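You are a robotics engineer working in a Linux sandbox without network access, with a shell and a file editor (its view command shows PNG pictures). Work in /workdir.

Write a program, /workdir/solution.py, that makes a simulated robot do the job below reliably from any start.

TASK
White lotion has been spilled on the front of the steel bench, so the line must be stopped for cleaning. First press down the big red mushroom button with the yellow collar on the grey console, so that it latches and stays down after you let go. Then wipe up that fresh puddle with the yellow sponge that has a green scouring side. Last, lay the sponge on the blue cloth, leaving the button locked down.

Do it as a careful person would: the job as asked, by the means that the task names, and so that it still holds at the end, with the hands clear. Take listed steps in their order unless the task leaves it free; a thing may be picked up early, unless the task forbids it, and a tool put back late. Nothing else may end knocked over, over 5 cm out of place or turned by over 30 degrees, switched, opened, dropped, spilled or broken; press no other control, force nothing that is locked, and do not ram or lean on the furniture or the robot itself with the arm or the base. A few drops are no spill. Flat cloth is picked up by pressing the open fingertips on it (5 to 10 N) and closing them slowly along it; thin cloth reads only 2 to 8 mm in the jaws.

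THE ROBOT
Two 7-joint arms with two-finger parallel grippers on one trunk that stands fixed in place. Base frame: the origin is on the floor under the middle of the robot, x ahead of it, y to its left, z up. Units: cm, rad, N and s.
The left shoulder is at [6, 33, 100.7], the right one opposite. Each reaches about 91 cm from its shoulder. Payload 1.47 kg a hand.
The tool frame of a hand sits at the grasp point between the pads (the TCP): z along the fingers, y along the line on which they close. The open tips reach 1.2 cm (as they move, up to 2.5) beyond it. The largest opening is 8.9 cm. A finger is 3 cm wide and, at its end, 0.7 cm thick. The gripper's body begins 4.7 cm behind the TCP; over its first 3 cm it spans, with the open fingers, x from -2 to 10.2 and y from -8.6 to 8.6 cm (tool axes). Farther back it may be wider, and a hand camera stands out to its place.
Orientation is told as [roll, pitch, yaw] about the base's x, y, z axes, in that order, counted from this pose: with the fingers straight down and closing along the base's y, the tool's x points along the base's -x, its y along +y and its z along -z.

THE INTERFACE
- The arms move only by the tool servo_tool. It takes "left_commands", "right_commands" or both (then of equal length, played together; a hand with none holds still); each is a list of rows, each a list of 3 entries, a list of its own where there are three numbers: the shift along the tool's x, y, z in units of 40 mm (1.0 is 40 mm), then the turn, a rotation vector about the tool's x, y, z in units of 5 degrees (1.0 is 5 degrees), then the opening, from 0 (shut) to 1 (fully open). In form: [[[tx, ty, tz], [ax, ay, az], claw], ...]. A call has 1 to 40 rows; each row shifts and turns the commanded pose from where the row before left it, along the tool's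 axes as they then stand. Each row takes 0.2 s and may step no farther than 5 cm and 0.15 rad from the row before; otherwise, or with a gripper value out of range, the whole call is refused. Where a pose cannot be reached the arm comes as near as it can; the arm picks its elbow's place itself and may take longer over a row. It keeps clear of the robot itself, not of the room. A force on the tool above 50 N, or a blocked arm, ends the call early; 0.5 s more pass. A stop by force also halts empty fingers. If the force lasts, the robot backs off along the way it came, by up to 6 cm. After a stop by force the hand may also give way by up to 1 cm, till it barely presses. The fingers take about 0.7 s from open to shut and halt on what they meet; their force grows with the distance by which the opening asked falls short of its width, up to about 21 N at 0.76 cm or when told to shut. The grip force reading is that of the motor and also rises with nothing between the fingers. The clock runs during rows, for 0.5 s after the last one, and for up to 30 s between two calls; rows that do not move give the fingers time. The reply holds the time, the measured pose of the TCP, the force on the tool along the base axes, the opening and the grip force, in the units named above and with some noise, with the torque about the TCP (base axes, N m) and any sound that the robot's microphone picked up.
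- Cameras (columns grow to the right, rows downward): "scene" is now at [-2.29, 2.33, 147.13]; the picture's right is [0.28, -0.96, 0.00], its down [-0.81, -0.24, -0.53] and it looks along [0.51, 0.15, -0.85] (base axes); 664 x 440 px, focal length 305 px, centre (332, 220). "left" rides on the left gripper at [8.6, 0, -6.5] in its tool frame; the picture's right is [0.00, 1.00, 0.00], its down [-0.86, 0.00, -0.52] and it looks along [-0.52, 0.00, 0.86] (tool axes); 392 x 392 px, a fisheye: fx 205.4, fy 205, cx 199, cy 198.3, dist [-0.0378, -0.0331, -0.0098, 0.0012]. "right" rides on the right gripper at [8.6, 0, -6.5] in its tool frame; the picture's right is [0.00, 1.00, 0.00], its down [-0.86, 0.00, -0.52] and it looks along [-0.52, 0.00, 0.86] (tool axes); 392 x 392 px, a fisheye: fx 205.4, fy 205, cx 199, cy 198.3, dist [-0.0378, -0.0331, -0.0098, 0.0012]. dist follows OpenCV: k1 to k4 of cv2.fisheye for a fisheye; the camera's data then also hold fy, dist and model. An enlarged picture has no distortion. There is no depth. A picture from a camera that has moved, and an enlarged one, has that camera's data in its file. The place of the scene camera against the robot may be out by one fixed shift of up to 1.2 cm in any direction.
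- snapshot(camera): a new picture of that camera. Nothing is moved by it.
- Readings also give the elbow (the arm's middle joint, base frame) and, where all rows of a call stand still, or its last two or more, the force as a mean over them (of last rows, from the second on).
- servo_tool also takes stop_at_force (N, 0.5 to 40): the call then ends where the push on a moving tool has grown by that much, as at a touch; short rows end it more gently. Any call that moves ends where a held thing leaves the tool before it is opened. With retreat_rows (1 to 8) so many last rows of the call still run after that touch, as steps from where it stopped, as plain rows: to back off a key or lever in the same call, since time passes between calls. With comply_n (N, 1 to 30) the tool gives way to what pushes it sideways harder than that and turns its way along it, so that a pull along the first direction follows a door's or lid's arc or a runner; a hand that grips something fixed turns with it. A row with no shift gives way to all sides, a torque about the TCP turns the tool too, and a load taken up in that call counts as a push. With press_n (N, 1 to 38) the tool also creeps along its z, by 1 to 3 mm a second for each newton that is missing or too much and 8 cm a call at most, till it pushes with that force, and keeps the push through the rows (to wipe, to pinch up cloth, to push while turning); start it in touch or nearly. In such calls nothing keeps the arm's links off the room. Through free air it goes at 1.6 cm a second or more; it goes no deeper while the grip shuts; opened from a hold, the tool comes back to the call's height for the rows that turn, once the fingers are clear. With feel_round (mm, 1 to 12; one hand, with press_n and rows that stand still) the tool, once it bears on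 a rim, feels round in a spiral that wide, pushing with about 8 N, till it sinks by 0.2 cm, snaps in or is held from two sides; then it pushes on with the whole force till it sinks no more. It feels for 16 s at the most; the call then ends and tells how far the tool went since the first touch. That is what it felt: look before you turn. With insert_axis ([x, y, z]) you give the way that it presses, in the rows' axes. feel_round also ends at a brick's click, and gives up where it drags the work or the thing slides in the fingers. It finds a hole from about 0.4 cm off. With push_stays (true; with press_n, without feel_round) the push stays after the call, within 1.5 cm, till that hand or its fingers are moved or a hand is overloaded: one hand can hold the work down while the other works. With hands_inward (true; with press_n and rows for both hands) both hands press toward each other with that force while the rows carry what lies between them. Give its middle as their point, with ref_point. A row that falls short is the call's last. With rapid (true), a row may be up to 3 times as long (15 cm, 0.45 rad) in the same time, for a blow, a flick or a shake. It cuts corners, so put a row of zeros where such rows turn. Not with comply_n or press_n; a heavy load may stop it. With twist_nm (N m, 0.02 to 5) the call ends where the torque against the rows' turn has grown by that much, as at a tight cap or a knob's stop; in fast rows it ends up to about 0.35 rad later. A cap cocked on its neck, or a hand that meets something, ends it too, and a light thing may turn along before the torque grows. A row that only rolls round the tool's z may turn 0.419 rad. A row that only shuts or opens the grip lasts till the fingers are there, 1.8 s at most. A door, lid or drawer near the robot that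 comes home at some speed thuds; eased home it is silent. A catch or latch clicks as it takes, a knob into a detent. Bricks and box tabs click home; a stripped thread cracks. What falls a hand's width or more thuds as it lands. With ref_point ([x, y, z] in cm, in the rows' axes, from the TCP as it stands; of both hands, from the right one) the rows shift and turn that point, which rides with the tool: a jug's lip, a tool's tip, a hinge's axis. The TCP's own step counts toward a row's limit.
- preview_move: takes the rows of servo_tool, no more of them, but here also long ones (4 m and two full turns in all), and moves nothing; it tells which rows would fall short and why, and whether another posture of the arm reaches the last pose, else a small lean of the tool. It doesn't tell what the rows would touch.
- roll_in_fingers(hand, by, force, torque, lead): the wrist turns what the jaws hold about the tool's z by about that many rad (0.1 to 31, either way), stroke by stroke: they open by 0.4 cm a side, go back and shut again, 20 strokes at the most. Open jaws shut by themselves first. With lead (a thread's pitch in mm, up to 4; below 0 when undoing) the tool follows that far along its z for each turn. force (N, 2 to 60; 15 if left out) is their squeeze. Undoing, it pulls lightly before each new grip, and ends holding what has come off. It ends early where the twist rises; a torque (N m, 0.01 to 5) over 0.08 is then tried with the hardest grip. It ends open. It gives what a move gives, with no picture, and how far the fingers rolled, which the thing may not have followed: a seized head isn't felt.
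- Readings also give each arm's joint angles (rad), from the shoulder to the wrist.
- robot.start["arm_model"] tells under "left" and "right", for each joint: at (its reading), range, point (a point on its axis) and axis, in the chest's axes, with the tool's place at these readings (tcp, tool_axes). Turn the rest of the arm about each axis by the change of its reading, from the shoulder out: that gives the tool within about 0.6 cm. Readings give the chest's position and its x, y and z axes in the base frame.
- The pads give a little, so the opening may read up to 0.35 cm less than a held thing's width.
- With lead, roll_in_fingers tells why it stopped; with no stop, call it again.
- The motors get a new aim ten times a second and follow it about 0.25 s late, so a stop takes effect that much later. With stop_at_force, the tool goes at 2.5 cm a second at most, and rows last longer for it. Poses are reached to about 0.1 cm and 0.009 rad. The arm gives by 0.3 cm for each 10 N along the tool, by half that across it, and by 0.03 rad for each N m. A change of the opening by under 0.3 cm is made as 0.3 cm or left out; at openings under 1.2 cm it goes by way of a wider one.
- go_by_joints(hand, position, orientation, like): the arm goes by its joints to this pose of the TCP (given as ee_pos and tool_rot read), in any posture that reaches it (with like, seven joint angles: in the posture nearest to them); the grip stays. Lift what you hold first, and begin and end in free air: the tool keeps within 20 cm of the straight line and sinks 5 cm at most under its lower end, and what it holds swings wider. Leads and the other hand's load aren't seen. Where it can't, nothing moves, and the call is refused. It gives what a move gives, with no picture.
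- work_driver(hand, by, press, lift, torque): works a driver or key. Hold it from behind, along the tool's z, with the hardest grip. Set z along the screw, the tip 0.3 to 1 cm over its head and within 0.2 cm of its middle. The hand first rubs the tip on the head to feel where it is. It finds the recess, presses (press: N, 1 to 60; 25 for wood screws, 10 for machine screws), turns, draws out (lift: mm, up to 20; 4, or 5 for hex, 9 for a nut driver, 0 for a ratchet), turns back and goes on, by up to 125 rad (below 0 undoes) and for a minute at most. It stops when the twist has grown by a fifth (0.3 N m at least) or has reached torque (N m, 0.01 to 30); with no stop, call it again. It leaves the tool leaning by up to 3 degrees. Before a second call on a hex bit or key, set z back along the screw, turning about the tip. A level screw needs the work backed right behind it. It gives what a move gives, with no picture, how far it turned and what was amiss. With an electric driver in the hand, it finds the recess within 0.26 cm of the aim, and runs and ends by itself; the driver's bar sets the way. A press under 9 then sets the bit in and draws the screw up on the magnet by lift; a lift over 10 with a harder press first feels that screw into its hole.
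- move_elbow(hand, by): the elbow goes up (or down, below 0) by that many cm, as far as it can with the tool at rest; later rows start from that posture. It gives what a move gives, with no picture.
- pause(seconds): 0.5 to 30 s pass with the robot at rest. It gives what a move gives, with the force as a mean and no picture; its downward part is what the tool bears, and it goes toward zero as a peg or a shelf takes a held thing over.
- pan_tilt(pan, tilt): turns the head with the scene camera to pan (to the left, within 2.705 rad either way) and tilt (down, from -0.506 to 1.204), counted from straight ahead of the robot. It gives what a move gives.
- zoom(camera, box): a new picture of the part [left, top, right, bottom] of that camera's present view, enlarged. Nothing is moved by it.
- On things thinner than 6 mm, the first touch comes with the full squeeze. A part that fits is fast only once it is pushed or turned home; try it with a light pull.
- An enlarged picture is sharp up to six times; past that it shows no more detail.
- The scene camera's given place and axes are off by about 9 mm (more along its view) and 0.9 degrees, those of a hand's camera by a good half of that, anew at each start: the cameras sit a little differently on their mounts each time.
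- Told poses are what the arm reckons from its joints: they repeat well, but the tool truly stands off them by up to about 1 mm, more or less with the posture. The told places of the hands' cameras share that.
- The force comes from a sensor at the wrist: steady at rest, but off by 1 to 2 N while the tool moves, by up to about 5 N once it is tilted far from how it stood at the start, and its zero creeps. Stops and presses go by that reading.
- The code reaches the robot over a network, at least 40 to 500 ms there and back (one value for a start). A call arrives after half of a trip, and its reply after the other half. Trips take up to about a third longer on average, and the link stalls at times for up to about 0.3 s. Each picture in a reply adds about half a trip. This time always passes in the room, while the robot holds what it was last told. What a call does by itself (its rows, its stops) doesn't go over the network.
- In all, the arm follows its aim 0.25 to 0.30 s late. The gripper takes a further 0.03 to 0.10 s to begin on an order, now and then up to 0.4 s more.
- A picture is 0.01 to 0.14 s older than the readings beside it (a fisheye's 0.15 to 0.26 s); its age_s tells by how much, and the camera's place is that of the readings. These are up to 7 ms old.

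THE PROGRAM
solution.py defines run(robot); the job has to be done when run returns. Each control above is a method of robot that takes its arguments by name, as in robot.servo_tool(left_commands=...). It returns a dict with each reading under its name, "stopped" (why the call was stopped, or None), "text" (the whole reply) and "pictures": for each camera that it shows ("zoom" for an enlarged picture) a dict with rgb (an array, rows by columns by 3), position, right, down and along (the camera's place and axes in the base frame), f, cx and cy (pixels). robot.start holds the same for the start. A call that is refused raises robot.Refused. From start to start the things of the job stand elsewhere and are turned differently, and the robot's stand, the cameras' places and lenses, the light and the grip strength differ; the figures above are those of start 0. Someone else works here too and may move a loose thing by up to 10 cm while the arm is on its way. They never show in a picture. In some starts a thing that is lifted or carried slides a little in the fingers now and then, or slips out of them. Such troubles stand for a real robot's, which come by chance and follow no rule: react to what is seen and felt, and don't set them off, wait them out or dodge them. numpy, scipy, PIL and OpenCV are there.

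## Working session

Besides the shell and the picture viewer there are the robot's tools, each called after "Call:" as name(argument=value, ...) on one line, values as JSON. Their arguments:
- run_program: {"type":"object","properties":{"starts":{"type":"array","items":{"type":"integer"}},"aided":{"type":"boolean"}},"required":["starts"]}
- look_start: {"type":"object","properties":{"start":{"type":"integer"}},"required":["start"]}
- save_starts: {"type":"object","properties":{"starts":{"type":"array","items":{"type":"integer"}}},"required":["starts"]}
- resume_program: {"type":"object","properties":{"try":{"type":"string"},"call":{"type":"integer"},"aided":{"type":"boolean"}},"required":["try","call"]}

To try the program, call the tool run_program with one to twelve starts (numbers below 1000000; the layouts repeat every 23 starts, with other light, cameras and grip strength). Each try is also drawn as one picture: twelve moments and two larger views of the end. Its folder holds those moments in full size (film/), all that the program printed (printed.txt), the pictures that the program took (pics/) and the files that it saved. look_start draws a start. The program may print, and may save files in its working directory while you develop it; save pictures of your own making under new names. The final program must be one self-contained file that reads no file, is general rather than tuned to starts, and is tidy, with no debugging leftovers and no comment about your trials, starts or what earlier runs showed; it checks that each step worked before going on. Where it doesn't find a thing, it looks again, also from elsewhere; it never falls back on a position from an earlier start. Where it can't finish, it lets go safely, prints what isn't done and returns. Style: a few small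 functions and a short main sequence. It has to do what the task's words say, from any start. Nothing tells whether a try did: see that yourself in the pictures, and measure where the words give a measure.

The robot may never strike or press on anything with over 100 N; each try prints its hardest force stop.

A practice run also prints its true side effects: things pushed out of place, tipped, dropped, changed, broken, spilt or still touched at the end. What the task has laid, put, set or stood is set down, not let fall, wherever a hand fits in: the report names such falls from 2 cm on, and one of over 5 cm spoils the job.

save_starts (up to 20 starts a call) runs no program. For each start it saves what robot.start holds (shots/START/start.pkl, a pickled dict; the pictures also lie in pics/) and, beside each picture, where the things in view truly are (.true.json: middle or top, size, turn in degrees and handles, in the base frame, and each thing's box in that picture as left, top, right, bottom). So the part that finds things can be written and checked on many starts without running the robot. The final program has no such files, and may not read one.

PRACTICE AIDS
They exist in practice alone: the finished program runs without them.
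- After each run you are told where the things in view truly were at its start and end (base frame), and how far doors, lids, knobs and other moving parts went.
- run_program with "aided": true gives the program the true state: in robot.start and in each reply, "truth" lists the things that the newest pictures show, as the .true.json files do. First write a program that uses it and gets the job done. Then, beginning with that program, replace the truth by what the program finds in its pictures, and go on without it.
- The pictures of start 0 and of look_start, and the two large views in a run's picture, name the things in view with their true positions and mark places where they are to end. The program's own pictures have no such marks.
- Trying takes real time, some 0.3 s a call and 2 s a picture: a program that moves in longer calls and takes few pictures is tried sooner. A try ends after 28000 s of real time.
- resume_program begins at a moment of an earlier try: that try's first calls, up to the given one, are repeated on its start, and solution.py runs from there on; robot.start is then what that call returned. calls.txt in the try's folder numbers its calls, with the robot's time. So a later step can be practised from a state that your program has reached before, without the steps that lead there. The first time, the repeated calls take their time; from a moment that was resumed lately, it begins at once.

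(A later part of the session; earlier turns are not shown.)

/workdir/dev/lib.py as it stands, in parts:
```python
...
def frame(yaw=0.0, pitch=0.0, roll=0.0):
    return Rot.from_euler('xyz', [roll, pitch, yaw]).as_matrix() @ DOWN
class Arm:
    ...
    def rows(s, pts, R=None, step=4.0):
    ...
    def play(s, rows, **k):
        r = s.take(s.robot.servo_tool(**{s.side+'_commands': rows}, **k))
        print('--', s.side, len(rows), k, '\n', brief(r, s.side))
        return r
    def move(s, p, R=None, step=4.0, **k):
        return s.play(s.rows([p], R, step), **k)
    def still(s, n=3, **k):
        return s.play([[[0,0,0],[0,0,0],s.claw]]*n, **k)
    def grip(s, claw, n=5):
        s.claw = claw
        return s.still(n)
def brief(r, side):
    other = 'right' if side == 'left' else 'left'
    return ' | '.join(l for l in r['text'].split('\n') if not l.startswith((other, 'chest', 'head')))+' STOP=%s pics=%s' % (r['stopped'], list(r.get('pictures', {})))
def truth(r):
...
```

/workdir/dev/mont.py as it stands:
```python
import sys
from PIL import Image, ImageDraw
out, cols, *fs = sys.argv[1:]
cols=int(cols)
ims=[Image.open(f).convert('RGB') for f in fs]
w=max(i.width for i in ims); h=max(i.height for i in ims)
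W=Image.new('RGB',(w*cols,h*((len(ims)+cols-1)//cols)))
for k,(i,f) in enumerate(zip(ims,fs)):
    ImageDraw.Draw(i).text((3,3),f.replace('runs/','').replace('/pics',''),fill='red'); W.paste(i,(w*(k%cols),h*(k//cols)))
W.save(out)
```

View /workdir/dev/a.png

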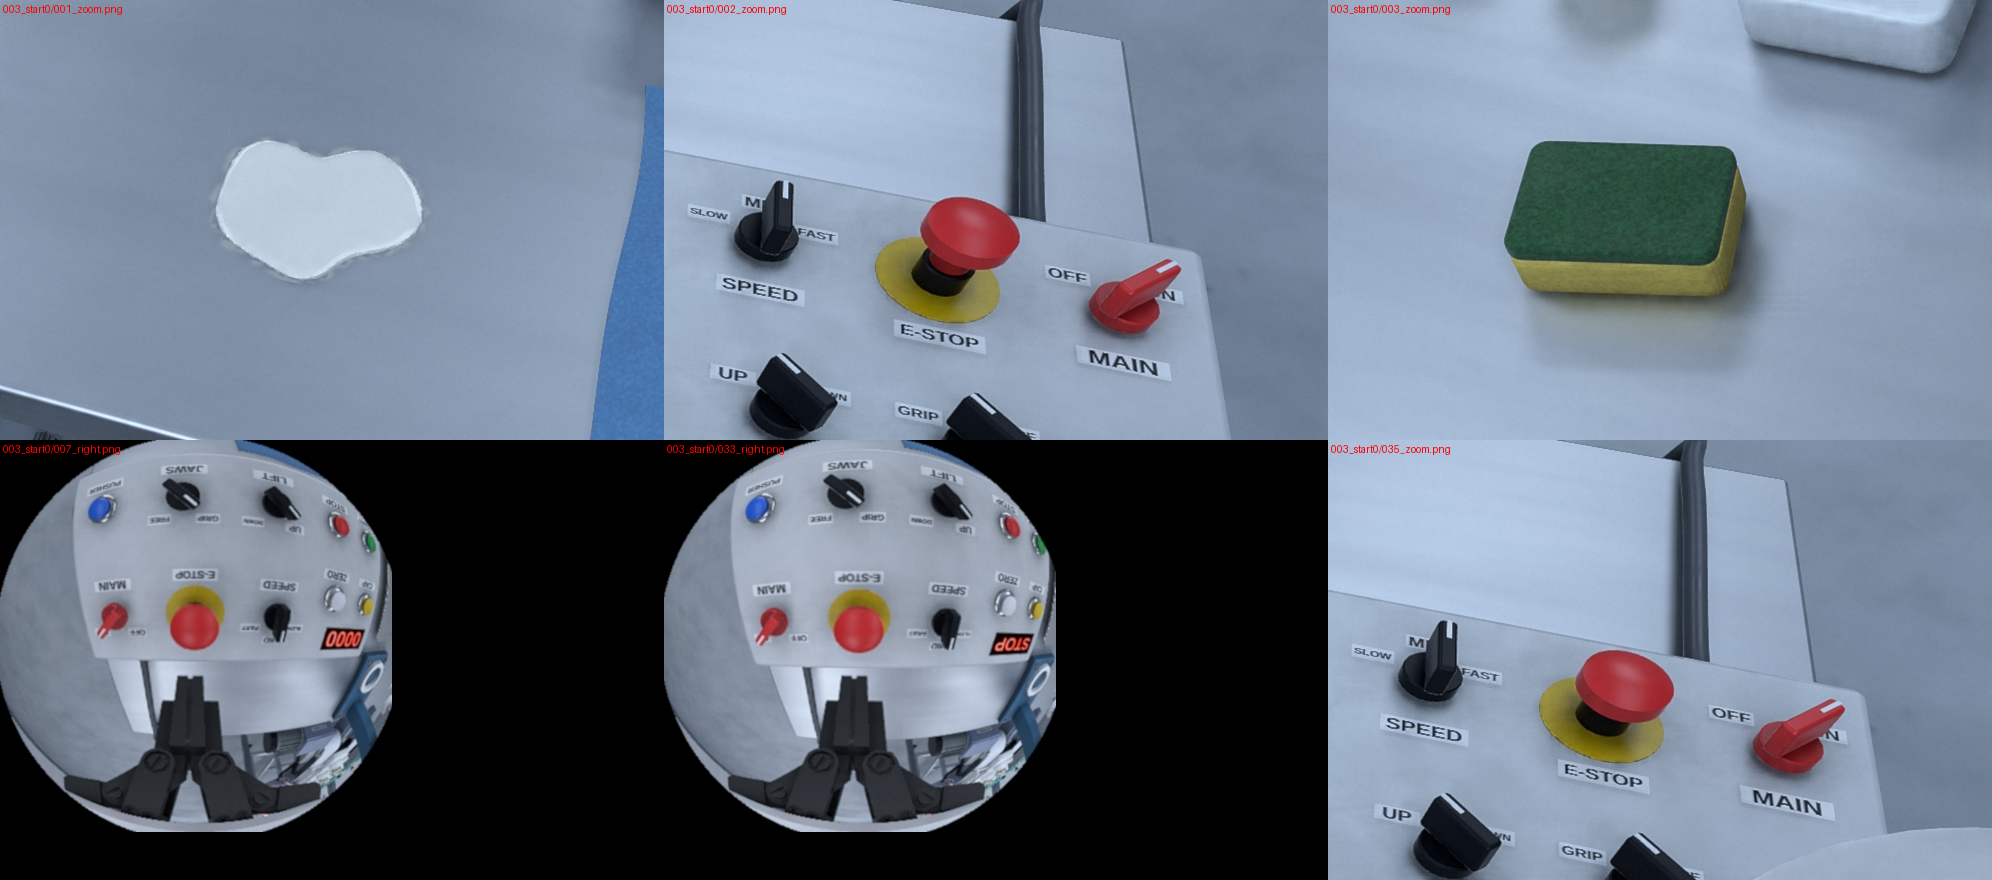

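```bash
cd /workdir; cat >> dev/lib.py <<'E'
def ray(pic, uv):
    uv = np.atleast_2d(np.array(uv, float))
    x = (uv - [pic['cx'], pic['cy']]) / [pic['f'], pic.get('fy', pic['f'])]
    if pic.get('model') == 'fisheye':
        x = cv2.fisheye.undistortPoints(x[:, None], np.eye(3), np.array(pic['dist']))[:, 0]
    return x[:, :1]*pic['right'] + x[:, 1:]*pic['down'] + pic['along']
def onplane(pic, uv, z):
    d = ray(pic, uv)
    return pic['position'] + d*((z-pic['position'][2])/d[:, 2:])
def project(pic, P):
    v = (np.atleast_2d(P) - pic['position']) @ np.array([pic['right'], pic['down'], pic['along']]).T
    if pic.get('model') == 'fisheye':
        r = np.hypot(v[:,0], v[:,1]); th = np.arctan2(r, v[:,2]); k = pic['dist']
        td = th*(1+k[0]*th**2+k[1]*th**4+k[2]*th**6+k[3]*th**8)
        x = v[:, :2]*(td/np.maximum(r,1e-9))[:, None]
    else:
        x = v[:, :2]/v[:, 2:]
    return x*[pic['f'], pic.get('fy', pic['f'])] + [pic['cx'], pic['cy']]
E
sed -i "s/if not l.startswith((other, 'chest', 'head')))/if not l.startswith((other, 'chest', 'head'))).replace(side+'_','')/" dev/lib.py
cat dev/lib.py > solution.py; cat >> solution.py <<'E'
def run(robot):
    L, R = Arm(robot,'left'), Arm(robot,'right')
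    pic = robot.snapshot(camera='scene')['pictures']['scene']
    pud = onplane(pic, [342,228], 84.8)[0]; print('puddle', pud, onplane(pic, [[325,228],[360,228],[342,215],[342,241]], 84.8))
    s = np.array([37.5,37.5,88.0]); yaw = np.arctan2(8.7,-2.2)
    L.move(s+[0,0,16], frame(yaw))
    robot.snapshot(camera='left')
    L.move(s+[0,0,5], frame(yaw))
    robot.snapshot(camera='left')
    L.move(s+[0,0,0], frame(yaw), step=1)
    for w in (6.4, 5.8, 5.4, 5.0, 4.6):
        L.grip(w/8.9)
    robot.snapshot(camera='left')
    robot.zoom(camera='scene', box=[190,150,300,230])
    L.move(s+[0,0,8], frame(yaw), step=2)
    robot.snapshot(camera='left')
    L.move([pud[0],pud[1]+9,98], frame(0))
    robot.snapshot(camera='left')
    robot.zoom(camera='scene', box=[260,130,410,260])
    L.move([pud[0],pud[1]+9,89], frame(0))
    L.move([pud[0],pud[1]+9,86], frame(0), step=0.5, stop_at_force=2)
    L.still()
    L.still(6, press_n=5)
    robot.zoom(camera='scene', box=[260,150,410,260])
    z = L.pos[2]
    L.play(L.rows([[pud[0],pud[1]-5,z]], step=1.0), press_n=5)
    robot.zoom(camera='scene', box=[260,150,410,260])
    robot.snapshot(camera='left')
    L.move(L.pos+[0,0,6], frame(0))
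    L.move([pud[0],pud[1]+16,100], frame(0))
    robot.zoom(camera='scene', box=[290,190,400,270])
    robot.snapshot(camera='left')
E
```

```text
(no output)
```

Call:
resume_program(try="003_start0", call=28, aided=true)

```text
start 0: the program ran to its end; ended at 79 s after 30 calls; force stops 0; side effects: sponge is still touched; picture: runs/004_start0/film.png
truly, at the start (base frame, cm): emergency stop button middle [66.5, -27.5, 93.6], slid to 0.0 (shut 0.0, open 0.8); sponge middle [37.5, 37.5, 86.4]; wiping cloth middle [36.3, -13.2, 84.9], its own corners [[25.6, -3.5, 85.1], [26.4, -23.2, 84.9], [46.3, -22.5, 84.9], [45.5, -2.8, 85.0]], 100% lying open; check scale tare button middle [52.9, 9.4, 86.7], slid to -0.0 (shut 0.0, open 0.2); outfeed start button middle [55.5, -7.0, 91.6], slid to -0.0 (shut 0.0, open 0.3); pusher button middle [55.5, -36.0, 91.6], slid to -0.0 (shut 0.0, open 0.3); check scale middle [61.5, 14.9, 85.7], turned -90.0 degrees; jar puck middle [58.0, 32.9, 89.2], turned -87.0 degrees; outfeed stop button middle [55.5, -13.0, 91.6], slid to -0.0 (shut 0.0, open 0.3); capper button middle [64.0, -6.5, 91.6], slid to -0.0 (shut 0.0, open 0.3); gripper jaw switch middle [55.5, -28.5, 92.0], turned to 0.0 degrees (shut 0.0, open 90.0); press lever middle [80.5, 7.2, 115.0], turned to -0.0 degrees (shut 0.0, open 90.0)
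truly, at the end (base frame, cm): emergency stop button middle [66.5, -27.5, 92.8], slid to 0.8 (shut 0.0, open 0.8); sponge middle [34.0, 26.6, 97.8]; wiping cloth middle [36.3, -13.2, 84.9], its own corners [[25.6, -3.5, 85.1], [26.4, -23.2, 84.9], [46.3, -22.5, 84.9], [45.5, -2.8, 85.0]], 100% lying open; packing drawer middle [40.2, 27.0, 73.8], slid to 0.0 (shut 0.0, open 34.0); jar puck middle [58.0, 32.9, 89.2], turned -87.0 degrees; pusher button middle [55.5, -36.0, 91.6], slid to -0.0 (shut 0.0, open 0.3); check scale tare button middle [52.9, 9.4, 86.7], slid to -0.0 (shut 0.0, open 0.2); gripper jaw switch middle [55.5, -28.5, 92.0], turned to 0.0 degrees (shut 0.0, open 90.0); jar cap middle [54.5, 47.9, 88.6], turned -50.0 degrees; filled cream jar middle [54.5, 47.9, 86.8], turned -50.0 degrees; check scale middle [61.5, 14.9, 85.7], turned -90.0 degrees; main switch middle [66.5, -35.5, 92.0], turned to 90.0 degrees (shut 0.0, open 90.0); gripper lift switch middle [55.5, -20.5, 92.0], turned to 0.0 degrees (shut 0.0, open 90.0); jar cap middle [55.5, 56.4, 88.6], turned -90.0 degrees; filled cream jar middle [55.5, 56.4, 86.8], turned -90.0 degrees; outfeed start button middle [55.5, -7.0, 91.6], slid to -0.0 (shut 0.0, open 0.3)
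truly, parts that move: emergency stop button slides from 0 (shut) to 8 (open) mm: 0 at the start, 0 to 8 on the way, 8 at the end; check scale tare button slides from 0 (shut) to 2 (open) mm: -0 at the start, -0 to -0 on the way, -0 at the end; outfeed start button slides from 0 (shut) to 3 (open) mm: -0 at the start, -0 to -0 on the way, -0 at the end; pusher button slides from 0 (shut) to 3 (open) mm: -0 at the start, -0 to -0 on the way, -0 at the end; outfeed stop button slides from 0 (shut) to 3 (open) mm: -0 at the start, -0 to -0 on the way, -0 at the end; capper button slides from 0 (shut) to 3 (open) mm: -0 at the start, -0 to -0 on the way, -0 at the end; gripper jaw switch turns from 0 (shut) to 90 (open) degrees: 0 at the start, 0 to 0 on the way, 0 at the end; press lever turns from 0 (shut) to 90 (open) degrees: -0 at the start, -0 to -0 on the way, -0 at the end
rce: [-0.2, 0.2, 0.7] | moment: [-0.02, -0.05, -0.01] | opening: 4.88 | grip_force: 6.7 | joint angles: [0.803, -0.461, -0.358, 2.705, -0.209, 0.878, -2.527] | elbow: [1.31, 40.5, 129.1] | left joints allow a turn about the tool's z of: [1.222, -6.283] | stopped in row 3 (left hand): the force on the tool changed by as much as was asked; the commanded pose now lies on the row's line, as far along as the tool got STOP=stopped in row 3 (left hand): the force on the tool changed by as much as was asked; the commanded pose now lies on the row's line, as far along as the tool got pics=[]
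-- left 3 {} 
 t: 67.4 | ee_pos: [34.18, 19.51, 88.57] | tool_rot: [0.003, -0.005, 0.0] | ft_force: [0.1, 0.1, 1.3] | mean force: [-0.03, -0.03, 1.02] | moment: [0.0, 0.01, -0.01] | opening: 4.88 | grip_force: 6.1 | joint angles: [0.803, -0.463, -0.358, 2.705, -0.209, 0.88, -2.527] | elbow: [1.31, 40.5, 129.1] | left joints allow a turn about the tool's z of: [1.222, -6.283] STOP=None pics=[]
-- left 6 {'press_n': 5} 
 t: 69.5 | ee_pos: [34.18, 19.53, 88.3] | tool_rot: [0.002, -0.007, 0.0] | ft_force: [0.0, 0.0, 3.6] | mean force: [0.16, -0.08, 2.68] | moment: [0.02, 0.06, -0.01] | opening: 4.93 | grip_force: 7.0 | joint angles: [0.803, -0.456, -0.36, 2.71, -0.211, 0.867, -2.527] | elbow: [1.38, 40.42, 129.2] | left joints allow a turn about the tool's z of: [1.222, -6.283] STOP=None pics=[]
-- left 14 {'press_n': 5} 
 t: 73.5 | ee_pos: [34.01, 5.63, 88.09] | tool_rot: [0.003, -0.005, 0.0] | ft_force: [0.0, 2.0, 4.8] | moment: [0.09, 0.03, -0.01] | opening: 4.93 | grip_force: 7.2 | joint angles: [0.977, -0.141, -0.199, 2.459, -0.047, 0.82, -2.328] | elbow: [7.41, 32.78, 130.4] | left joints allow a turn about the tool's z of: [0.698, -5.411] STOP=None pics=[]
-- left 2 {} 
 t: 75.7 | ee_pos: [33.93, 5.57, 93.93] | tool_rot: [-0.005, 0.003, 0.0] | ft_force: [-0.2, -0.2, -0.1] | moment: [0.04, -0.02, 0.0] | opening: 4.83 | grip_force: 5.8 | joint angles: [0.97, -0.234, -0.187, 2.367, -0.044, 1.004, -2.33] | elbow: [5.81, 35.01, 130.39] | left joints allow a turn about the tool's z of: [0.698, -5.585] STOP=None pics=[]
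-- left 6 {} 
 t: 77.7 | ee_pos: [33.95, 26.61, 100.01] | tool_rot: [-0.002, 0.0, -0.002] | ft_force: [-0.2, 0.0, -0.1] | moment: [0.01, -0.02, -0.01] | opening: 4.83 | grip_force: 6.0 | joint angles: [0.728, -0.73, -0.393, 2.515, -0.264, 1.323, -2.649] | elbow: [-4.6, 45.08, 125.8] | left joints allow a turn about the tool's z of: [1.571, -6.283] STOP=None pics=[]
```

```bash
cd /workdir; cat > dev/pp.sh <<'E'
cat $1/printed.txt | sed -E 's/joint angles[^|]*\|//; s/ (left|right) joints allow[^|S]*//; s/STOP=None//; s/pics=\[\]//; s/moment[^|]*\|//' | cut -c1-${2:-330}
E
sh dev/pp.sh runs/004_start0; P=runs/004_start0/pics; ls $P/*.png; python3 dev/mont.py dev/a.png 3 $(ls $P/*.png | tail -11)
```

```text
puddle [34.02524866 10.56116648 84.8       ] [[32.88101067 14.4408168  84.8       ]
 [35.23679476  6.45330143 84.8       ]
 [37.59029297 11.54506802 84.8       ]
 [30.64439829  9.62809985 84.8       ]]
-- left 13 {} 
 t: 40.6 | ee_pos: [37.45, 37.47, 103.93] | tool_rot: [0.002, -0.002, 1.815] | ft_force: [0.0, -0.1, -0.1] |  opening: 8.88 | grip_force: 0.1 |  elbow: [-5.21, 37.01, 128.0] | 
-- left 3 {} 
 t: 42.6 | ee_pos: [37.56, 37.43, 92.97] | tool_rot: [0.003, 0.002, 1.815] | ft_force: [0.3, -0.3, -0.5] |  opening: 8.88 | grip_force: 0.1 |  elbow: [-3.29, 36.69, 128.69] | 
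-- left 5 {} 
 t: 44.9 | ee_pos: [37.53, 37.57, 88.1] | tool_rot: [0.0, 0.005, 1.826] | ft_force: [0.1, 0.0, 0.2] |  opening: 8.88 | grip_force: 0.0 |  elbow: [-1.0, 36.41, 129.39] | 
-- left 5 {} 
 t: 47.2 | ee_pos: [37.51, 37.58, 88.1] | tool_rot: [0.0, 0.005, 1.826] | ft_force: [0.0, 0.1, 0.4] | mean force: [-0.19, -0.05, 0.19] |  opening: 6.4 | grip_force: 0.3 |  elbow: [-1.0, 36.41, 129.39] | 
-- left 5 {} 
 t: 49.2 | ee_pos: [37.56, 37.58, 88.17] | tool_rot: [-0.002, 0.005, 1.826] | ft_force: [-0.1, 0.1, 1.4] | mean force: [-0.15, -0.02, 1.65] |  opening: 5.95 | grip_force: 3.1 |  elbow: [-1.0, 36.41, 129.39] | 
-- left 5 {} 
 t: 51.3 | ee_pos: [37.53, 37.53, 88.2] | tool_rot: [-0.004, -0.004, 1.824] | ft_force: [0.3, 0.3, 2.4] | mean force: [0.12, 0.12, 2.54] |  opening: 5.57 | grip_force: 5.3 |  elbow: [-1.11, 36.3, 129.4] | 
-- left 5 {} 
 t: 53.3 | ee_pos: [37.54, 37.51, 88.23] | tool_rot: [-0.005, -0.004, 1.824] | ft_force: [0.1, 0.2, 3.2] | mean force: [0.13, 0.2, 3.18] |  opening: 5.25 | grip_force: 6.1 |  elbow: [-1.11, 36.3, 129.4] | 
-- left 5 {} 
 t: 55.4 | ee_pos: [37.57, 37.53, 88.28] | tool_rot: [-0.005, -0.004, 1.824] | ft_force: [-0.3, 0.3, 3.8] | mean force: [-0.15, 0.29, 3.76] |  opening: 4.8 | grip_force: 7.3 |  elbow: [-1.09, 36.4, 129.4] | 
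-- left 4 {} 
 t: 58.0 | ee_pos: [37.48, 37.51, 95.87] | tool_rot: [0.0, 0.007, 1.815] | ft_force: [0.2, -0.1, -0.3] |  opening: 4.83 | grip_force: 5.5 |  elbow: [-4.4, 36.89, 128.3] | 
-- left 13 {} 
 t: 62.0 | ee_pos: [34.02, 19.59, 97.92] | tool_rot: [0.002, 0.007, 0.005] | ft_force: [-0.2, 0.0, -0.1] |  opening: 4.83 | grip_force: 5.9 |  elbow: [-1.2, 42.79, 127.91] | 
-- left 3 {} 
 t: 64.4 | ee_pos: [34.09, 19.56, 89.02] | tool_rot: [0.002, -0.007, 0.0] | ft_force: [0.4, 0.0, -0.1] |  opening: 4.83 | grip_force: 5.8 |  elbow: [0.99, 40.78, 129.01] | 
-- left 7 {'stop_at_force': 2} 
 t: 65.9 | ee_pos: [34.18, 19.51, 88.56] | tool_rot: [0.002, -0.005, 0.0] | ft_force: [-0.2, 0.2, 0.7] |  opening: 4.88 | grip_force: 6.7 |  elbow: [1.31, 40.5, 129.1] || stopped in row 3 (left hand): the force on the tool changed by as much as was asked; the commanded pose now lies on the row's line, as far along as the tool go
-- left 3 {} 
 t: 67.4 | ee_pos: [34.18, 19.51, 88.57] | tool_rot: [0.003, -0.005, 0.0] | ft_force: [0.1, 0.1, 1.3] | mean force: [-0.03, -0.03, 1.02] |  opening: 4.88 | grip_force: 6.1 |  elbow: [1.31, 40.5, 129.1] | 
-- left 6 {'press_n': 5} 
 t: 69.5 | ee_pos: [34.18, 19.53, 88.3] | tool_rot: [0.002, -0.007, 0.0] | ft_force: [0.0, 0.0, 3.6] | mean force: [0.16, -0.08, 2.68] |  opening: 4.93 | grip_force: 7.0 |  elbow: [1.38, 40.42, 129.2] | 
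-- left 14 {'press_n': 5} 
 t: 73.5 | ee_pos: [34.01, 5.63, 88.09] | tool_rot: [0.003, -0.005, 0.0] | ft_force: [0.0, 2.0, 4.8] |  opening: 4.93 | grip_force: 7.2 |  elbow: [7.41, 32.78, 130.4] | 
-- left 2 {} 
 t: 75.7 | ee_pos: [33.93, 5.57, 93.93] | tool_rot: [-0.005, 0.003, 0.0] | ft_force: [-0.2, -0.2, -0.1] |  opening: 4.83 | grip_force: 5.8 |  elbow: [5.81, 35.01, 130.39] | 
-- left 6 {} 
 t: 77.7 | ee_pos: [33.95, 26.61, 100.01] | tool_rot: [-0.002, 0.0, -0.002] | ft_force: [-0.2, 0.0, -0.1] |  opening: 4.83 | grip_force: 6.0 |  elbow: [-4.6, 45.08, 125.8] | 
runs/004_start0/pics/036_scene.png
runs/004_start0/pics/038_left.png
runs/004_start0/pics/041_left.png
runs/004_start0/pics/050_left.png
runs/004_start0/pics/051_zoom.png
runs/004_start0/pics/053_left.png
runs/004_start0/pics/056_left.png
runs/004_start0/pics/057_zoom.png
runs/004_start0/pics/063_zoom.png
runs/004_start0/pics/066_zoom.png
runs/004_start0/pics/067_left.png
runs/004_start0/pics/070_zoom.png
runs/004_start0/pics/071_left.png
```

View /workdir/dev/a.png

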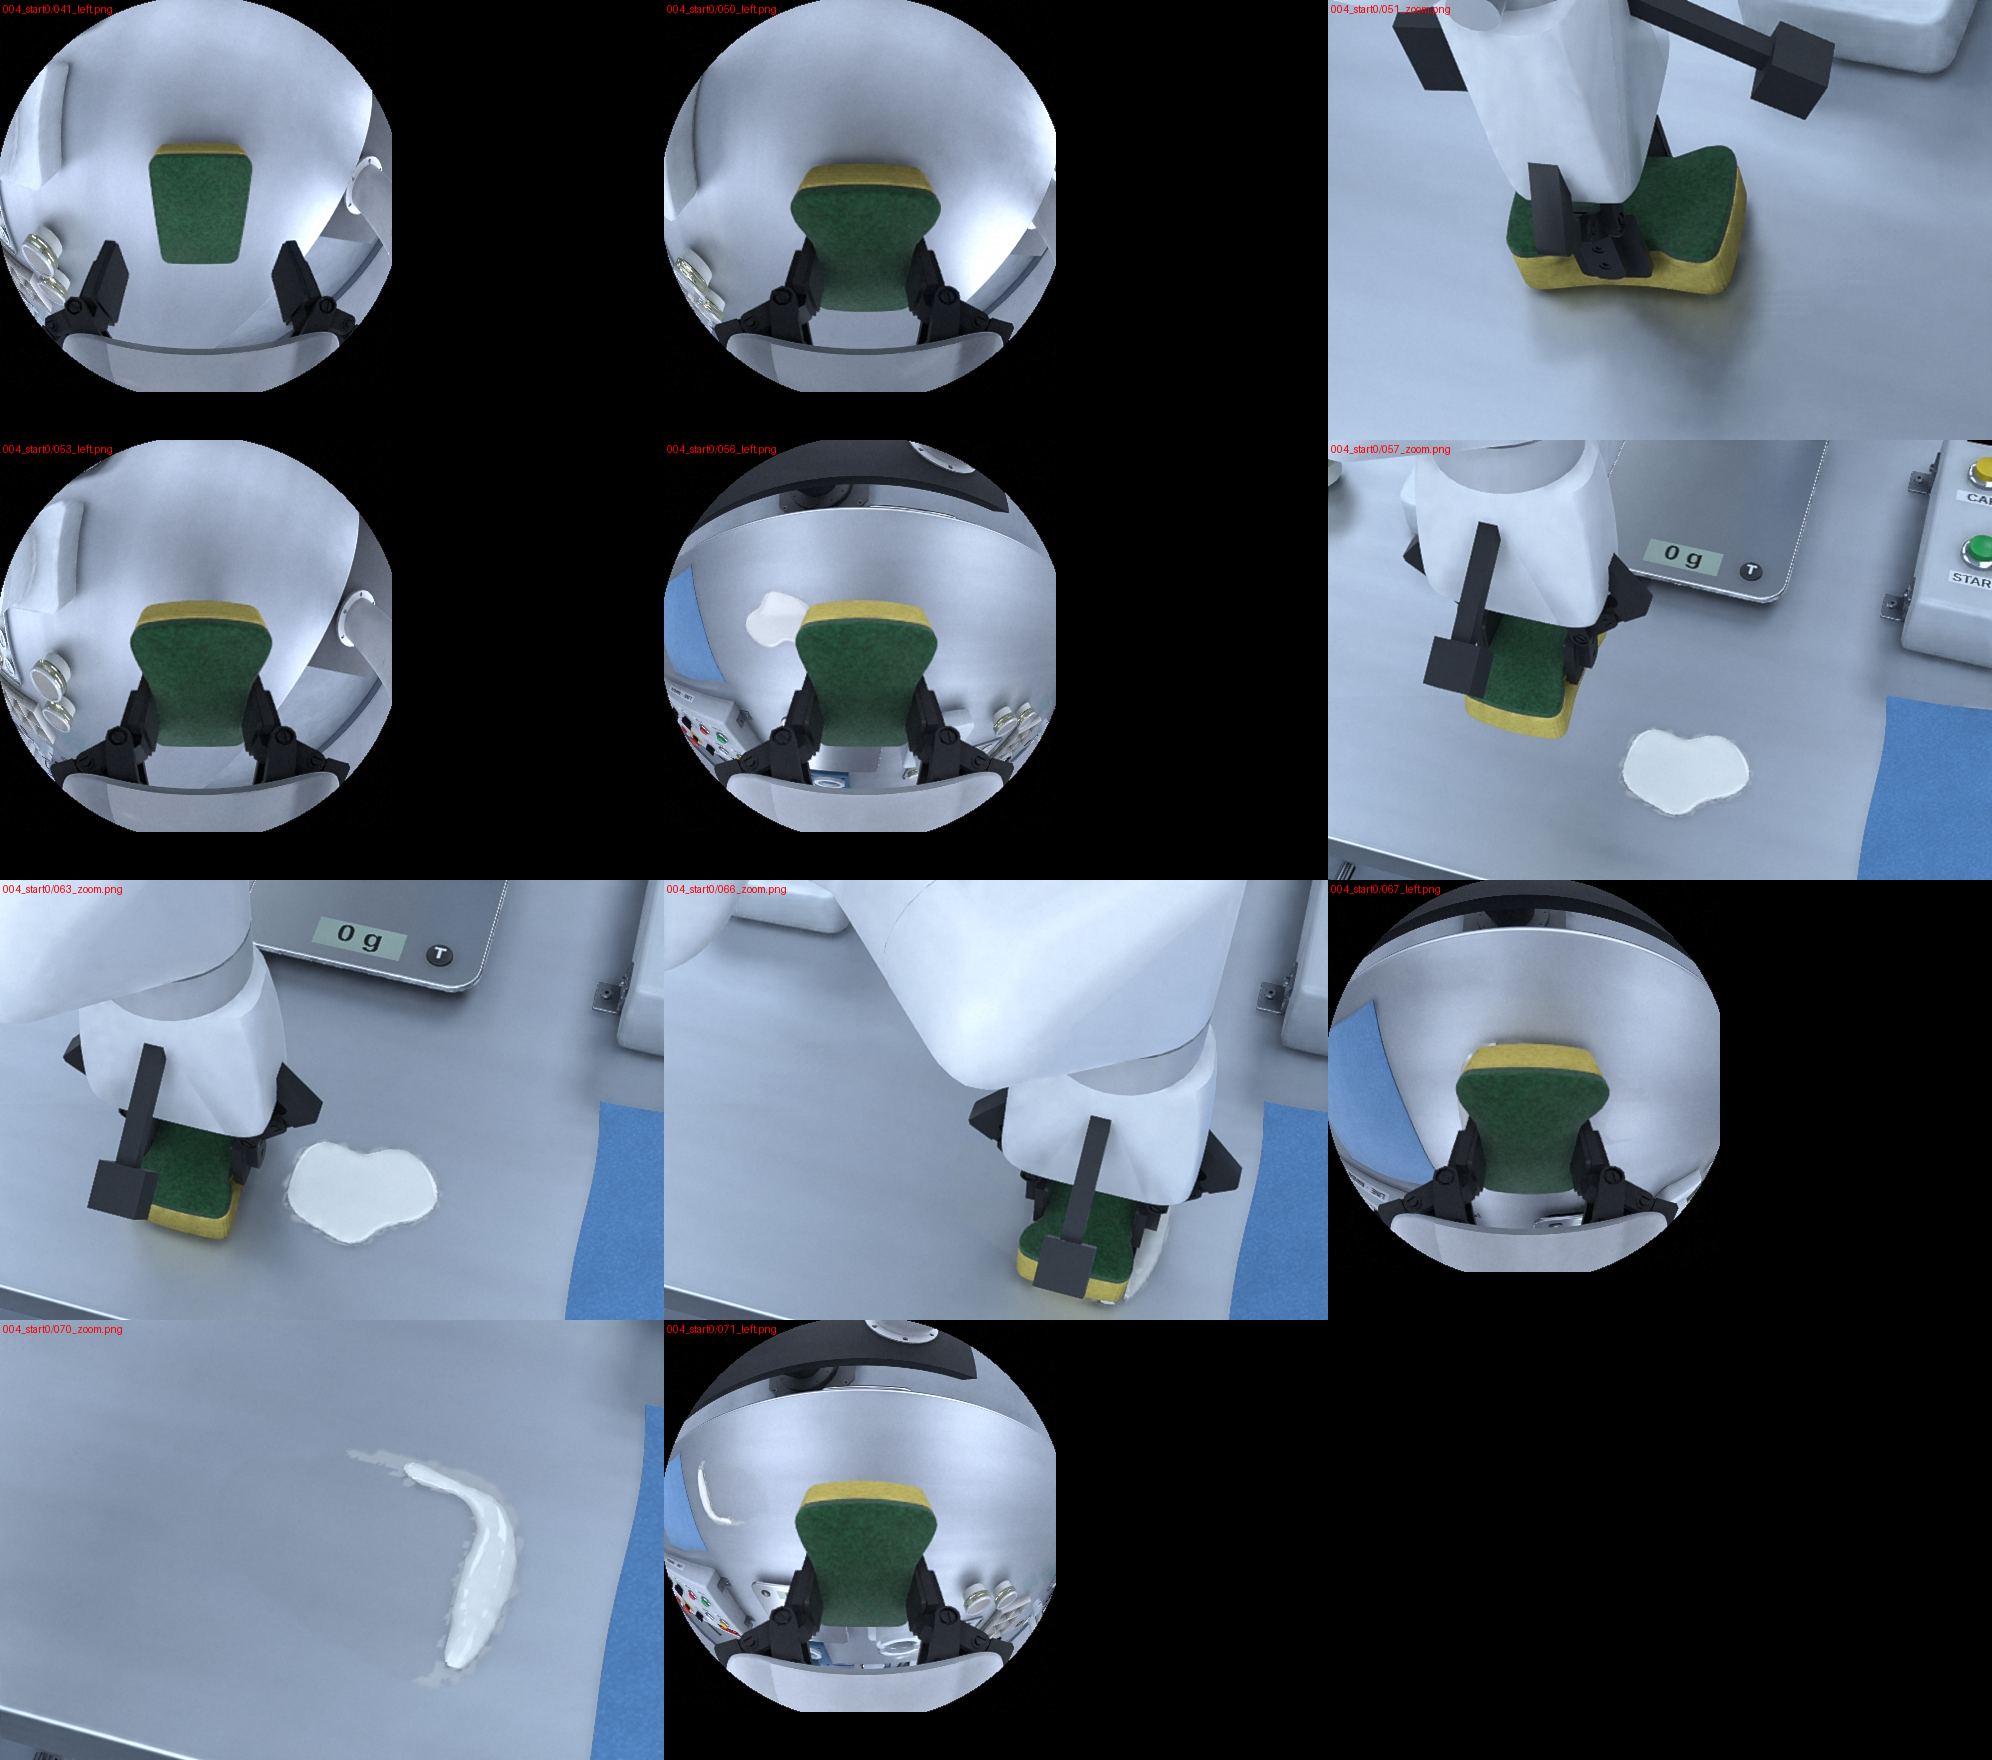

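```bash
cd /workdir; cat runs/004_start0/calls.txt | tail -32 | tr '\n' ';'; cat dev/lib.py > solution.py; cat >> solution.py <<'E'
def run(robot):
    L = Arm(robot,'left'); L.claw = 4.6/8.9
    x, y = 34.0, 10.5
    def look():
        L.move(L.pos+[0,0,6], frame(0))
        L.move([x,y+22,100], frame(0))
        robot.zoom(camera='scene', box=[250,170,400,270])
    def stroke(a, b, speed, f=4):
        L.move([*a,98], frame(0))
        L.move([*a,89.2], frame(0))
        L.move([*a,86], frame(0), step=0.5, stop_at_force=2)
        L.still(4, press_n=f)
        rows = L.rows([[*b, L.pos[2]]], step=speed*0.2)
        for i in range(0,len(rows),40):
            L.play(rows[i:i+40], press_n=f)
    look()
    stroke([x,y-7],[x,y+7],1.0)
    look()
    stroke([x,y+14],[x,y],1.0)
    look()
E
```

```text
27 34.2 s snapshot;28 36.8 s servo_tool;29 37.1 s snapshot;30 40.6 s servo_tool;31 41.0 s snapshot;32 42.6 s servo_tool;33 42.9 s snapshot;34 44.9 s servo_tool;35 47.2 s servo_tool;36 49.2 s servo_tool;37 51.3 s servo_tool;38 53.3 s servo_tool;39 55.4 s servo_tool;40 55.7 s snapshot;41 56.2 s zoom;42 58.0 s servo_tool;43 58.4 s snapshot;44 62.0 s servo_tool;45 62.4 s snapshot;46 62.8 s zoom;47 64.4 s servo_tool;48 65.9 s servo_tool;49 67.4 s servo_tool;50 69.5 s servo_tool;51 69.8 s zoom;52 73.5 s servo_tool;53 73.8 s zoom;54 74.3 s snapshot;55 75.7 s servo_tool;56 77.7 s servo_tool;57 78.0 s zoom;58 78.4 s snapshot;
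```

Call:
resume_program(try="004_start0", call=44)

```text
start 0: the program ran to its end; ended at 120 s after 21 calls; force stops 0; side effects: sponge is still touched; picture: runs/005_start0/film.png
truly, at the start (base frame, cm): emergency stop button middle [66.5, -27.5, 93.6], slid to 0.0 (shut 0.0, open 0.8); sponge middle [37.5, 37.5, 86.4]; wiping cloth middle [36.3, -13.2, 84.9], its own corners [[25.6, -3.5, 85.1], [26.4, -23.2, 84.9], [46.3, -22.5, 84.9], [45.5, -2.8, 85.0]], 100% lying open; check scale tare button middle [52.9, 9.4, 86.7], slid to -0.0 (shut 0.0, open 0.2); outfeed start button middle [55.5, -7.0, 91.6], slid to -0.0 (shut 0.0, open 0.3); pusher button middle [55.5, -36.0, 91.6], slid to -0.0 (shut 0.0, open 0.3); check scale middle [61.5, 14.9, 85.7], turned -90.0 degrees; jar puck middle [58.0, 32.9, 89.2], turned -87.0 degrees; outfeed stop button middle [55.5, -13.0, 91.6], slid to -0.0 (shut 0.0, open 0.3); capper button middle [64.0, -6.5, 91.6], slid to -0.0 (shut 0.0, open 0.3); gripper jaw switch middle [55.5, -28.5, 92.0], turned to 0.0 degrees (shut 0.0, open 90.0); press lever middle [80.5, 7.2, 115.0], turned to -0.0 degrees (shut 0.0, open 90.0)
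truly, at the end (base frame, cm): emergency stop button middle [66.5, -27.5, 92.8], slid to 0.8 (shut 0.0, open 0.8); sponge middle [34.0, 32.5, 97.8]; wiping cloth middle [36.3, -13.2, 84.9], its own corners [[25.6, -3.5, 85.1], [26.4, -23.2, 84.9], [46.3, -22.5, 84.9], [45.5, -2.8, 85.0]], 100% lying open; jar puck middle [58.0, 32.9, 89.2], turned -87.0 degrees; packing drawer middle [40.2, 27.0, 73.8], slid to 0.0 (shut 0.0, open 34.0); jar cap middle [54.5, 47.9, 88.6], turned -50.0 degrees; pusher button middle [55.5, -36.0, 91.6], slid to -0.0 (shut 0.0, open 0.3); filled cream jar middle [54.5, 47.9, 86.8], turned -50.0 degrees; gripper jaw switch middle [55.5, -28.5, 92.0], turned to 0.0 degrees (shut 0.0, open 90.0); check scale tare button middle [52.9, 9.4, 86.7], slid to -0.0 (shut 0.0, open 0.2); main switch middle [66.5, -35.5, 92.0], turned to 90.0 degrees (shut 0.0, open 90.0); jar cap middle [55.5, 56.4, 88.6], turned -90.0 degrees; filled cream jar middle [55.5, 56.4, 86.8], turned -90.0 degrees; check scale middle [61.5, 14.9, 85.7], turned -90.0 degrees; gripper lift switch middle [55.5, -20.5, 92.0], turned to 0.0 degrees (shut 0.0, open 90.0); inner plug middle [71.4, 34.7, 85.5], turned -90.0 degrees
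truly, parts that move: emergency stop button slides from 0 (shut) to 8 (open) mm: 0 at the start, 0 to 8 on the way, 8 at the end; check scale tare button slides from 0 (shut) to 2 (open) mm: -0 at the start, -0 to -0 on the way, -0 at the end; outfeed start button slides from 0 (shut) to 3 (open) mm: -0 at the start, -0 to -0 on the way, -0 at the end; pusher button slides from 0 (shut) to 3 (open) mm: -0 at the start, -0 to -0 on the way, -0 at the end; outfeed stop button slides from 0 (shut) to 3 (open) mm: -0 at the start, -0 to -0 on the way, -0 at the end; capper button slides from 0 (shut) to 3 (open) mm: -0 at the start, -0 to -0 on the way, -0 at the end; gripper jaw switch turns from 0 (shut) to 90 (open) degrees: 0 at the start, 0 to 0 on the way, 0 at the end; press lever turns from 0 (shut) to 90 (open) degrees: -0 at the start, -0 to -0 on the way, -0 at the end
ft_force: [0.0, 0.1, 0.6] | moment: [0.02, -0.02, -0.01] | opening: 4.88 | grip_force: 6.0 | joint angles: [0.686, -0.555, -0.401, 2.763, -0.262, 0.909, -2.637] | elbow: [-1.48, 41.8, 128.1] | left joints allow a turn about the tool's z of: [1.047, -6.283] | stopped in row 4 (left hand): the force on the tool changed by as much as was asked; the commanded pose now lies on the row's line, as far along as the tool got STOP=stopped in row 4 (left hand): the force on the tool changed by as much as was asked; the commanded pose now lies on the row's line, as far along as the tool got pics=[]
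-- left 4 {'press_n': 4} 
 t: 99.9 | ee_pos: [34.04, 24.53, 88.39] | tool_rot: [0.004, -0.004, -0.005] | ft_force: [0.4, -0.2, 2.7] | mean force: [0.11, -0.27, 2.02] | moment: [0.04, 0.0, -0.01] | opening: 4.88 | grip_force: 7.3 | joint angles: [0.688, -0.548, -0.4, 2.763, -0.265, 0.908, -2.639] | elbow: [-1.3, 41.69, 128.2] | left joints allow a turn about the tool's z of: [1.047, -6.283] STOP=None pics=[]
-- left 40 {'press_n': 4} 
 t: 108.7 | ee_pos: [34.02, 16.64, 88.21] | tool_rot: [0.005, -0.002, -0.005] | ft_force: [-0.1, 1.4, 3.6] | moment: [0.1, -0.01, -0.02] | opening: 4.93 | grip_force: 7.0 | joint angles: [0.822, -0.391, -0.293, 2.672, -0.155, 0.853, -2.494] | elbow: [2.68, 38.8, 129.7] | left joints allow a turn about the tool's z of: [1.222, -6.283] STOP=None pics=[]
-- left 31 {'press_n': 4} 
 t: 115.8 | ee_pos: [33.98, 10.47, 88.2] | tool_rot: [0.007, -0.002, -0.005] | ft_force: [0.2, 1.8, 3.8] | moment: [0.05, 0.01, -0.01] | opening: 4.93 | grip_force: 6.5 | joint angles: [0.901, -0.251, -0.22, 2.56, -0.08, 0.831, -2.403] | elbow: [5.51, 35.49, 130.39] | left joints allow a turn about the tool's z of: [0.698, -6.283] STOP=None pics=[]
-- left 2 {} 
 t: 117.0 | ee_pos: [33.94, 10.44, 94.04] | tool_rot: [-0.007, 0.003, 0.004] | ft_force: [0.2, -0.1, -0.4] | moment: [0.03, 0.02, -0.01] | opening: 4.83 | grip_force: 6.1 | joint angles: [0.895, -0.354, -0.206, 2.468, -0.075, 1.019, -2.396] | elbow: [3.5, 37.78, 130.0] | left joints allow a turn about the tool's z of: [0.698, -6.283] STOP=None pics=[]
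-- left 6 {} 
 t: 119.1 | ee_pos: [34.03, 32.43, 99.98] | tool_rot: [-0.004, 0.002, 0.002] | ft_force: [0.0, -0.5, -0.5] | moment: [0.08, 0.0, -0.01] | opening: 4.83 | grip_force: 5.9 | joint angles: [0.628, -0.787, -0.464, 2.527, -0.328, 1.358, -2.78] | elbow: [-6.72, 45.1, 124.71] | left joints allow a turn about the tool's z of: [1.396, -6.283] STOP=None pics=[]
```

```bash
cd /workdir; P=runs/005_start0/pics; python3 dev/mont.py dev/a.png 3 $(ls $P/*zoom.png | tail -3)
```

```text
(no output)
```

View /workdir/dev/a.png

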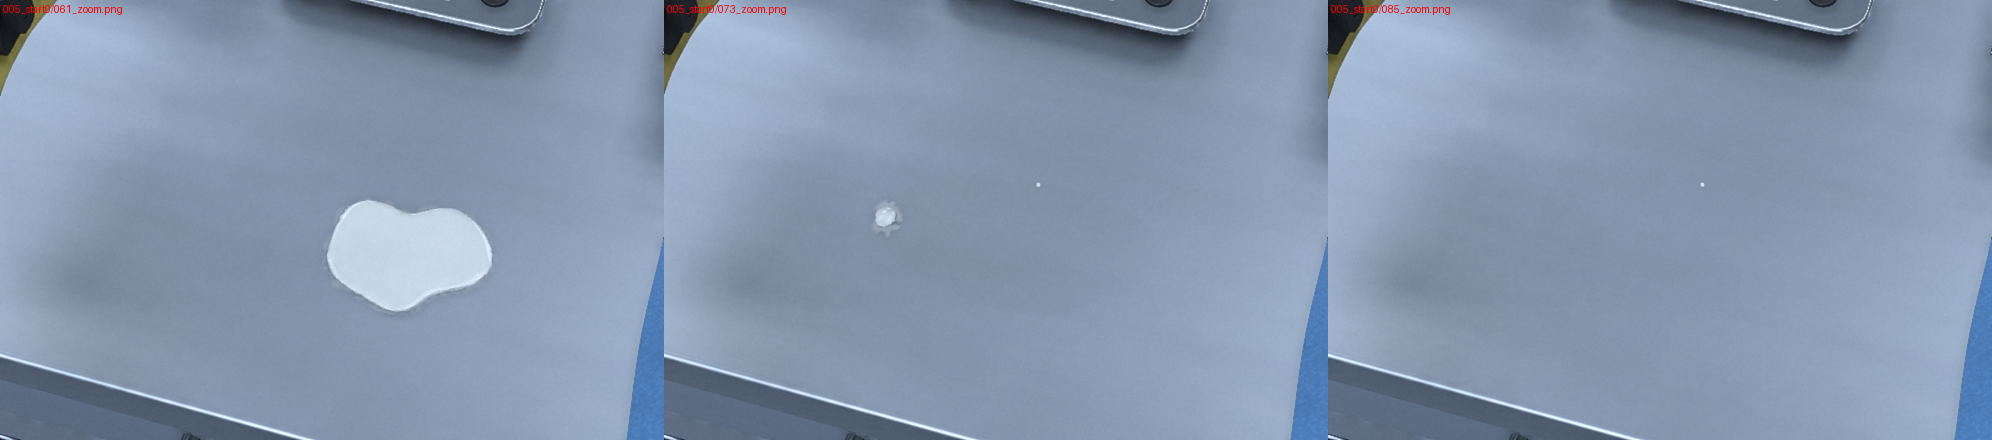

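Call:
save_starts(starts=[40,41,42,43,44,45,46,47,48,49,50,51,52,53,54,55,56,57,58,59])

```text
shots/40: start.pkl, pics/000_scene.true.json, pics/000_right.true.json, pics/000_left.true.json
shots/41: start.pkl, pics/000_scene.true.json, pics/000_right.true.json, pics/000_left.true.json
shots/42: start.pkl, pics/000_scene.true.json, pics/000_right.true.json, pics/000_left.true.json
shots/43: start.pkl, pics/000_scene.true.json, pics/000_right.true.json, pics/000_left.true.json
shots/44: start.pkl, pics/000_scene.true.json, pics/000_right.true.json, pics/000_left.true.json
shots/45: start.pkl, pics/000_scene.true.json, pics/000_right.true.json, pics/000_left.true.json
shots/46: start.pkl, pics/000_scene.true.json, pics/000_right.true.json, pics/000_left.true.json
shots/47: start.pkl, pics/000_scene.true.json, pics/000_right.true.json, pics/000_left.true.json
shots/48: start.pkl, pics/000_scene.true.json, pics/000_right.true.json, pics/000_left.true.json
shots/49: start.pkl, pics/000_scene.true.json, pics/000_right.true.json, pics/000_left.true.json
shots/50: start.pkl, pics/000_scene.true.json, pics/000_right.true.json, pics/000_left.true.json
shots/51: start.pkl, pics/000_scene.true.json, pics/000_right.true.json, pics/000_left.true.json
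shots/52: start.pkl, pics/000_scene.true.json, pics/000_right.true.json, pics/000_left.true.json
shots/53: start.pkl, pics/000_scene.true.json, pics/000_right.true.json, pics/000_left.true.json
shots/54: start.pkl, pics/000_scene.true.json, pics/000_right.true.json, pics/000_left.true.json
shots/55: start.pkl, pics/000_scene.true.json, pics/000_right.true.json, pics/000_left.true.json
shots/56: start.pkl, pics/000_scene.true.json, pics/000_right.true.json, pics/000_left.true.json
shots/57: start.pkl, pics/000_scene.true.json, pics/000_right.true.json, pics/000_left.true.json
shots/58: start.pkl, pics/000_scene.true.json, pics/000_right.true.json, pics/000_left.true.json
shots/59: start.pkl, pics/000_scene.true.json, pics/000_right.true.json, pics/000_left.true.json
```

Call:
save_starts(starts=[60,61,62,63,64,65,66,67,68,69,70,71,72,73,74,75,76,77,78,79])

```text
shots/60: start.pkl, pics/000_scene.true.json, pics/000_right.true.json, pics/000_left.true.json
shots/61: start.pkl, pics/000_scene.true.json, pics/000_right.true.json, pics/000_left.true.json
shots/62: start.pkl, pics/000_scene.true.json, pics/000_right.true.json, pics/000_left.true.json
shots/63: start.pkl, pics/000_scene.true.json, pics/000_right.true.json, pics/000_left.true.json
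shots/64: start.pkl, pics/000_scene.true.json, pics/000_right.true.json, pics/000_left.true.json
shots/65: start.pkl, pics/000_scene.true.json, pics/000_right.true.json, pics/000_left.true.json
shots/66: start.pkl, pics/000_scene.true.json, pics/000_right.true.json, pics/000_left.true.json
shots/67: start.pkl, pics/000_scene.true.json, pics/000_right.true.json, pics/000_left.true.json
shots/68: start.pkl, pics/000_scene.true.json, pics/000_right.true.json, pics/000_left.true.json
shots/69: start.pkl, pics/000_scene.true.json, pics/000_right.true.json, pics/000_left.true.json
shots/70: start.pkl, pics/000_scene.true.json, pics/000_right.true.json, pics/000_left.true.json
shots/71: start.pkl, pics/000_scene.true.json, pics/000_right.true.json, pics/000_left.true.json
shots/72: start.pkl, pics/000_scene.true.json, pics/000_right.true.json, pics/000_left.true.json
shots/73: start.pkl, pics/000_scene.true.json, pics/000_right.true.json, pics/000_left.true.json
shots/74: start.pkl, pics/000_scene.true.json, pics/000_right.true.json, pics/000_left.true.json
shots/75: start.pkl, pics/000_scene.true.json, pics/000_right.true.json, pics/000_left.true.json
shots/76: start.pkl, pics/000_scene.true.json, pics/000_right.true.json, pics/000_left.true.json
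shots/77: start.pkl, pics/000_scene.true.json, pics/000_right.true.json, pics/000_left.true.json
shots/78: start.pkl, pics/000_scene.true.json, pics/000_right.true.json, pics/000_left.true.json
shots/79: start.pkl, pics/000_scene.true.json, pics/000_right.true.json, pics/000_left.true.json
```

Call:
save_starts(starts=[80,81,82,83,84,85,86,87,88,89,90,91,92,93,94,95,96,97,98,99])

```text
shots/80: start.pkl, pics/000_scene.true.json, pics/000_right.true.json, pics/000_left.true.json
shots/81: start.pkl, pics/000_scene.true.json, pics/000_right.true.json, pics/000_left.true.json
shots/82: start.pkl, pics/000_scene.true.json, pics/000_right.true.json, pics/000_left.true.json
shots/83: start.pkl, pics/000_scene.true.json, pics/000_right.true.json, pics/000_left.true.json
shots/84: start.pkl, pics/000_scene.true.json, pics/000_right.true.json, pics/000_left.true.json
shots/85: start.pkl, pics/000_scene.true.json, pics/000_right.true.json, pics/000_left.true.json
shots/86: start.pkl, pics/000_scene.true.json, pics/000_right.true.json, pics/000_left.true.json
shots/87: start.pkl, pics/000_scene.true.json, pics/000_right.true.json, pics/000_left.true.json
shots/88: start.pkl, pics/000_scene.true.json, pics/000_right.true.json, pics/000_left.true.json
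shots/89: start.pkl, pics/000_scene.true.json, pics/000_right.true.json, pics/000_left.true.json
shots/90: start.pkl, pics/000_scene.true.json, pics/000_right.true.json, pics/000_left.true.json
shots/91: start.pkl, pics/000_scene.true.json, pics/000_right.true.json, pics/000_left.true.json
shots/92: start.pkl, pics/000_scene.true.json, pics/000_right.true.json, pics/000_left.true.json
shots/93: start.pkl, pics/000_scene.true.json, pics/000_right.true.json, pics/000_left.true.json
shots/94: start.pkl, pics/000_scene.true.json, pics/000_right.true.json, pics/000_left.true.json
shots/95: start.pkl, pics/000_scene.true.json, pics/000_right.true.json, pics/000_left.true.json
shots/96: start.pkl, pics/000_scene.true.json, pics/000_right.true.json, pics/000_left.true.json
shots/97: start.pkl, pics/000_scene.true.json, pics/000_right.true.json, pics/000_left.true.json
shots/98: start.pkl, pics/000_scene.true.json, pics/000_right.true.json, pics/000_left.true.json
shots/99: start.pkl, pics/000_scene.true.json, pics/000_right.true.json, pics/000_left.true.json
```

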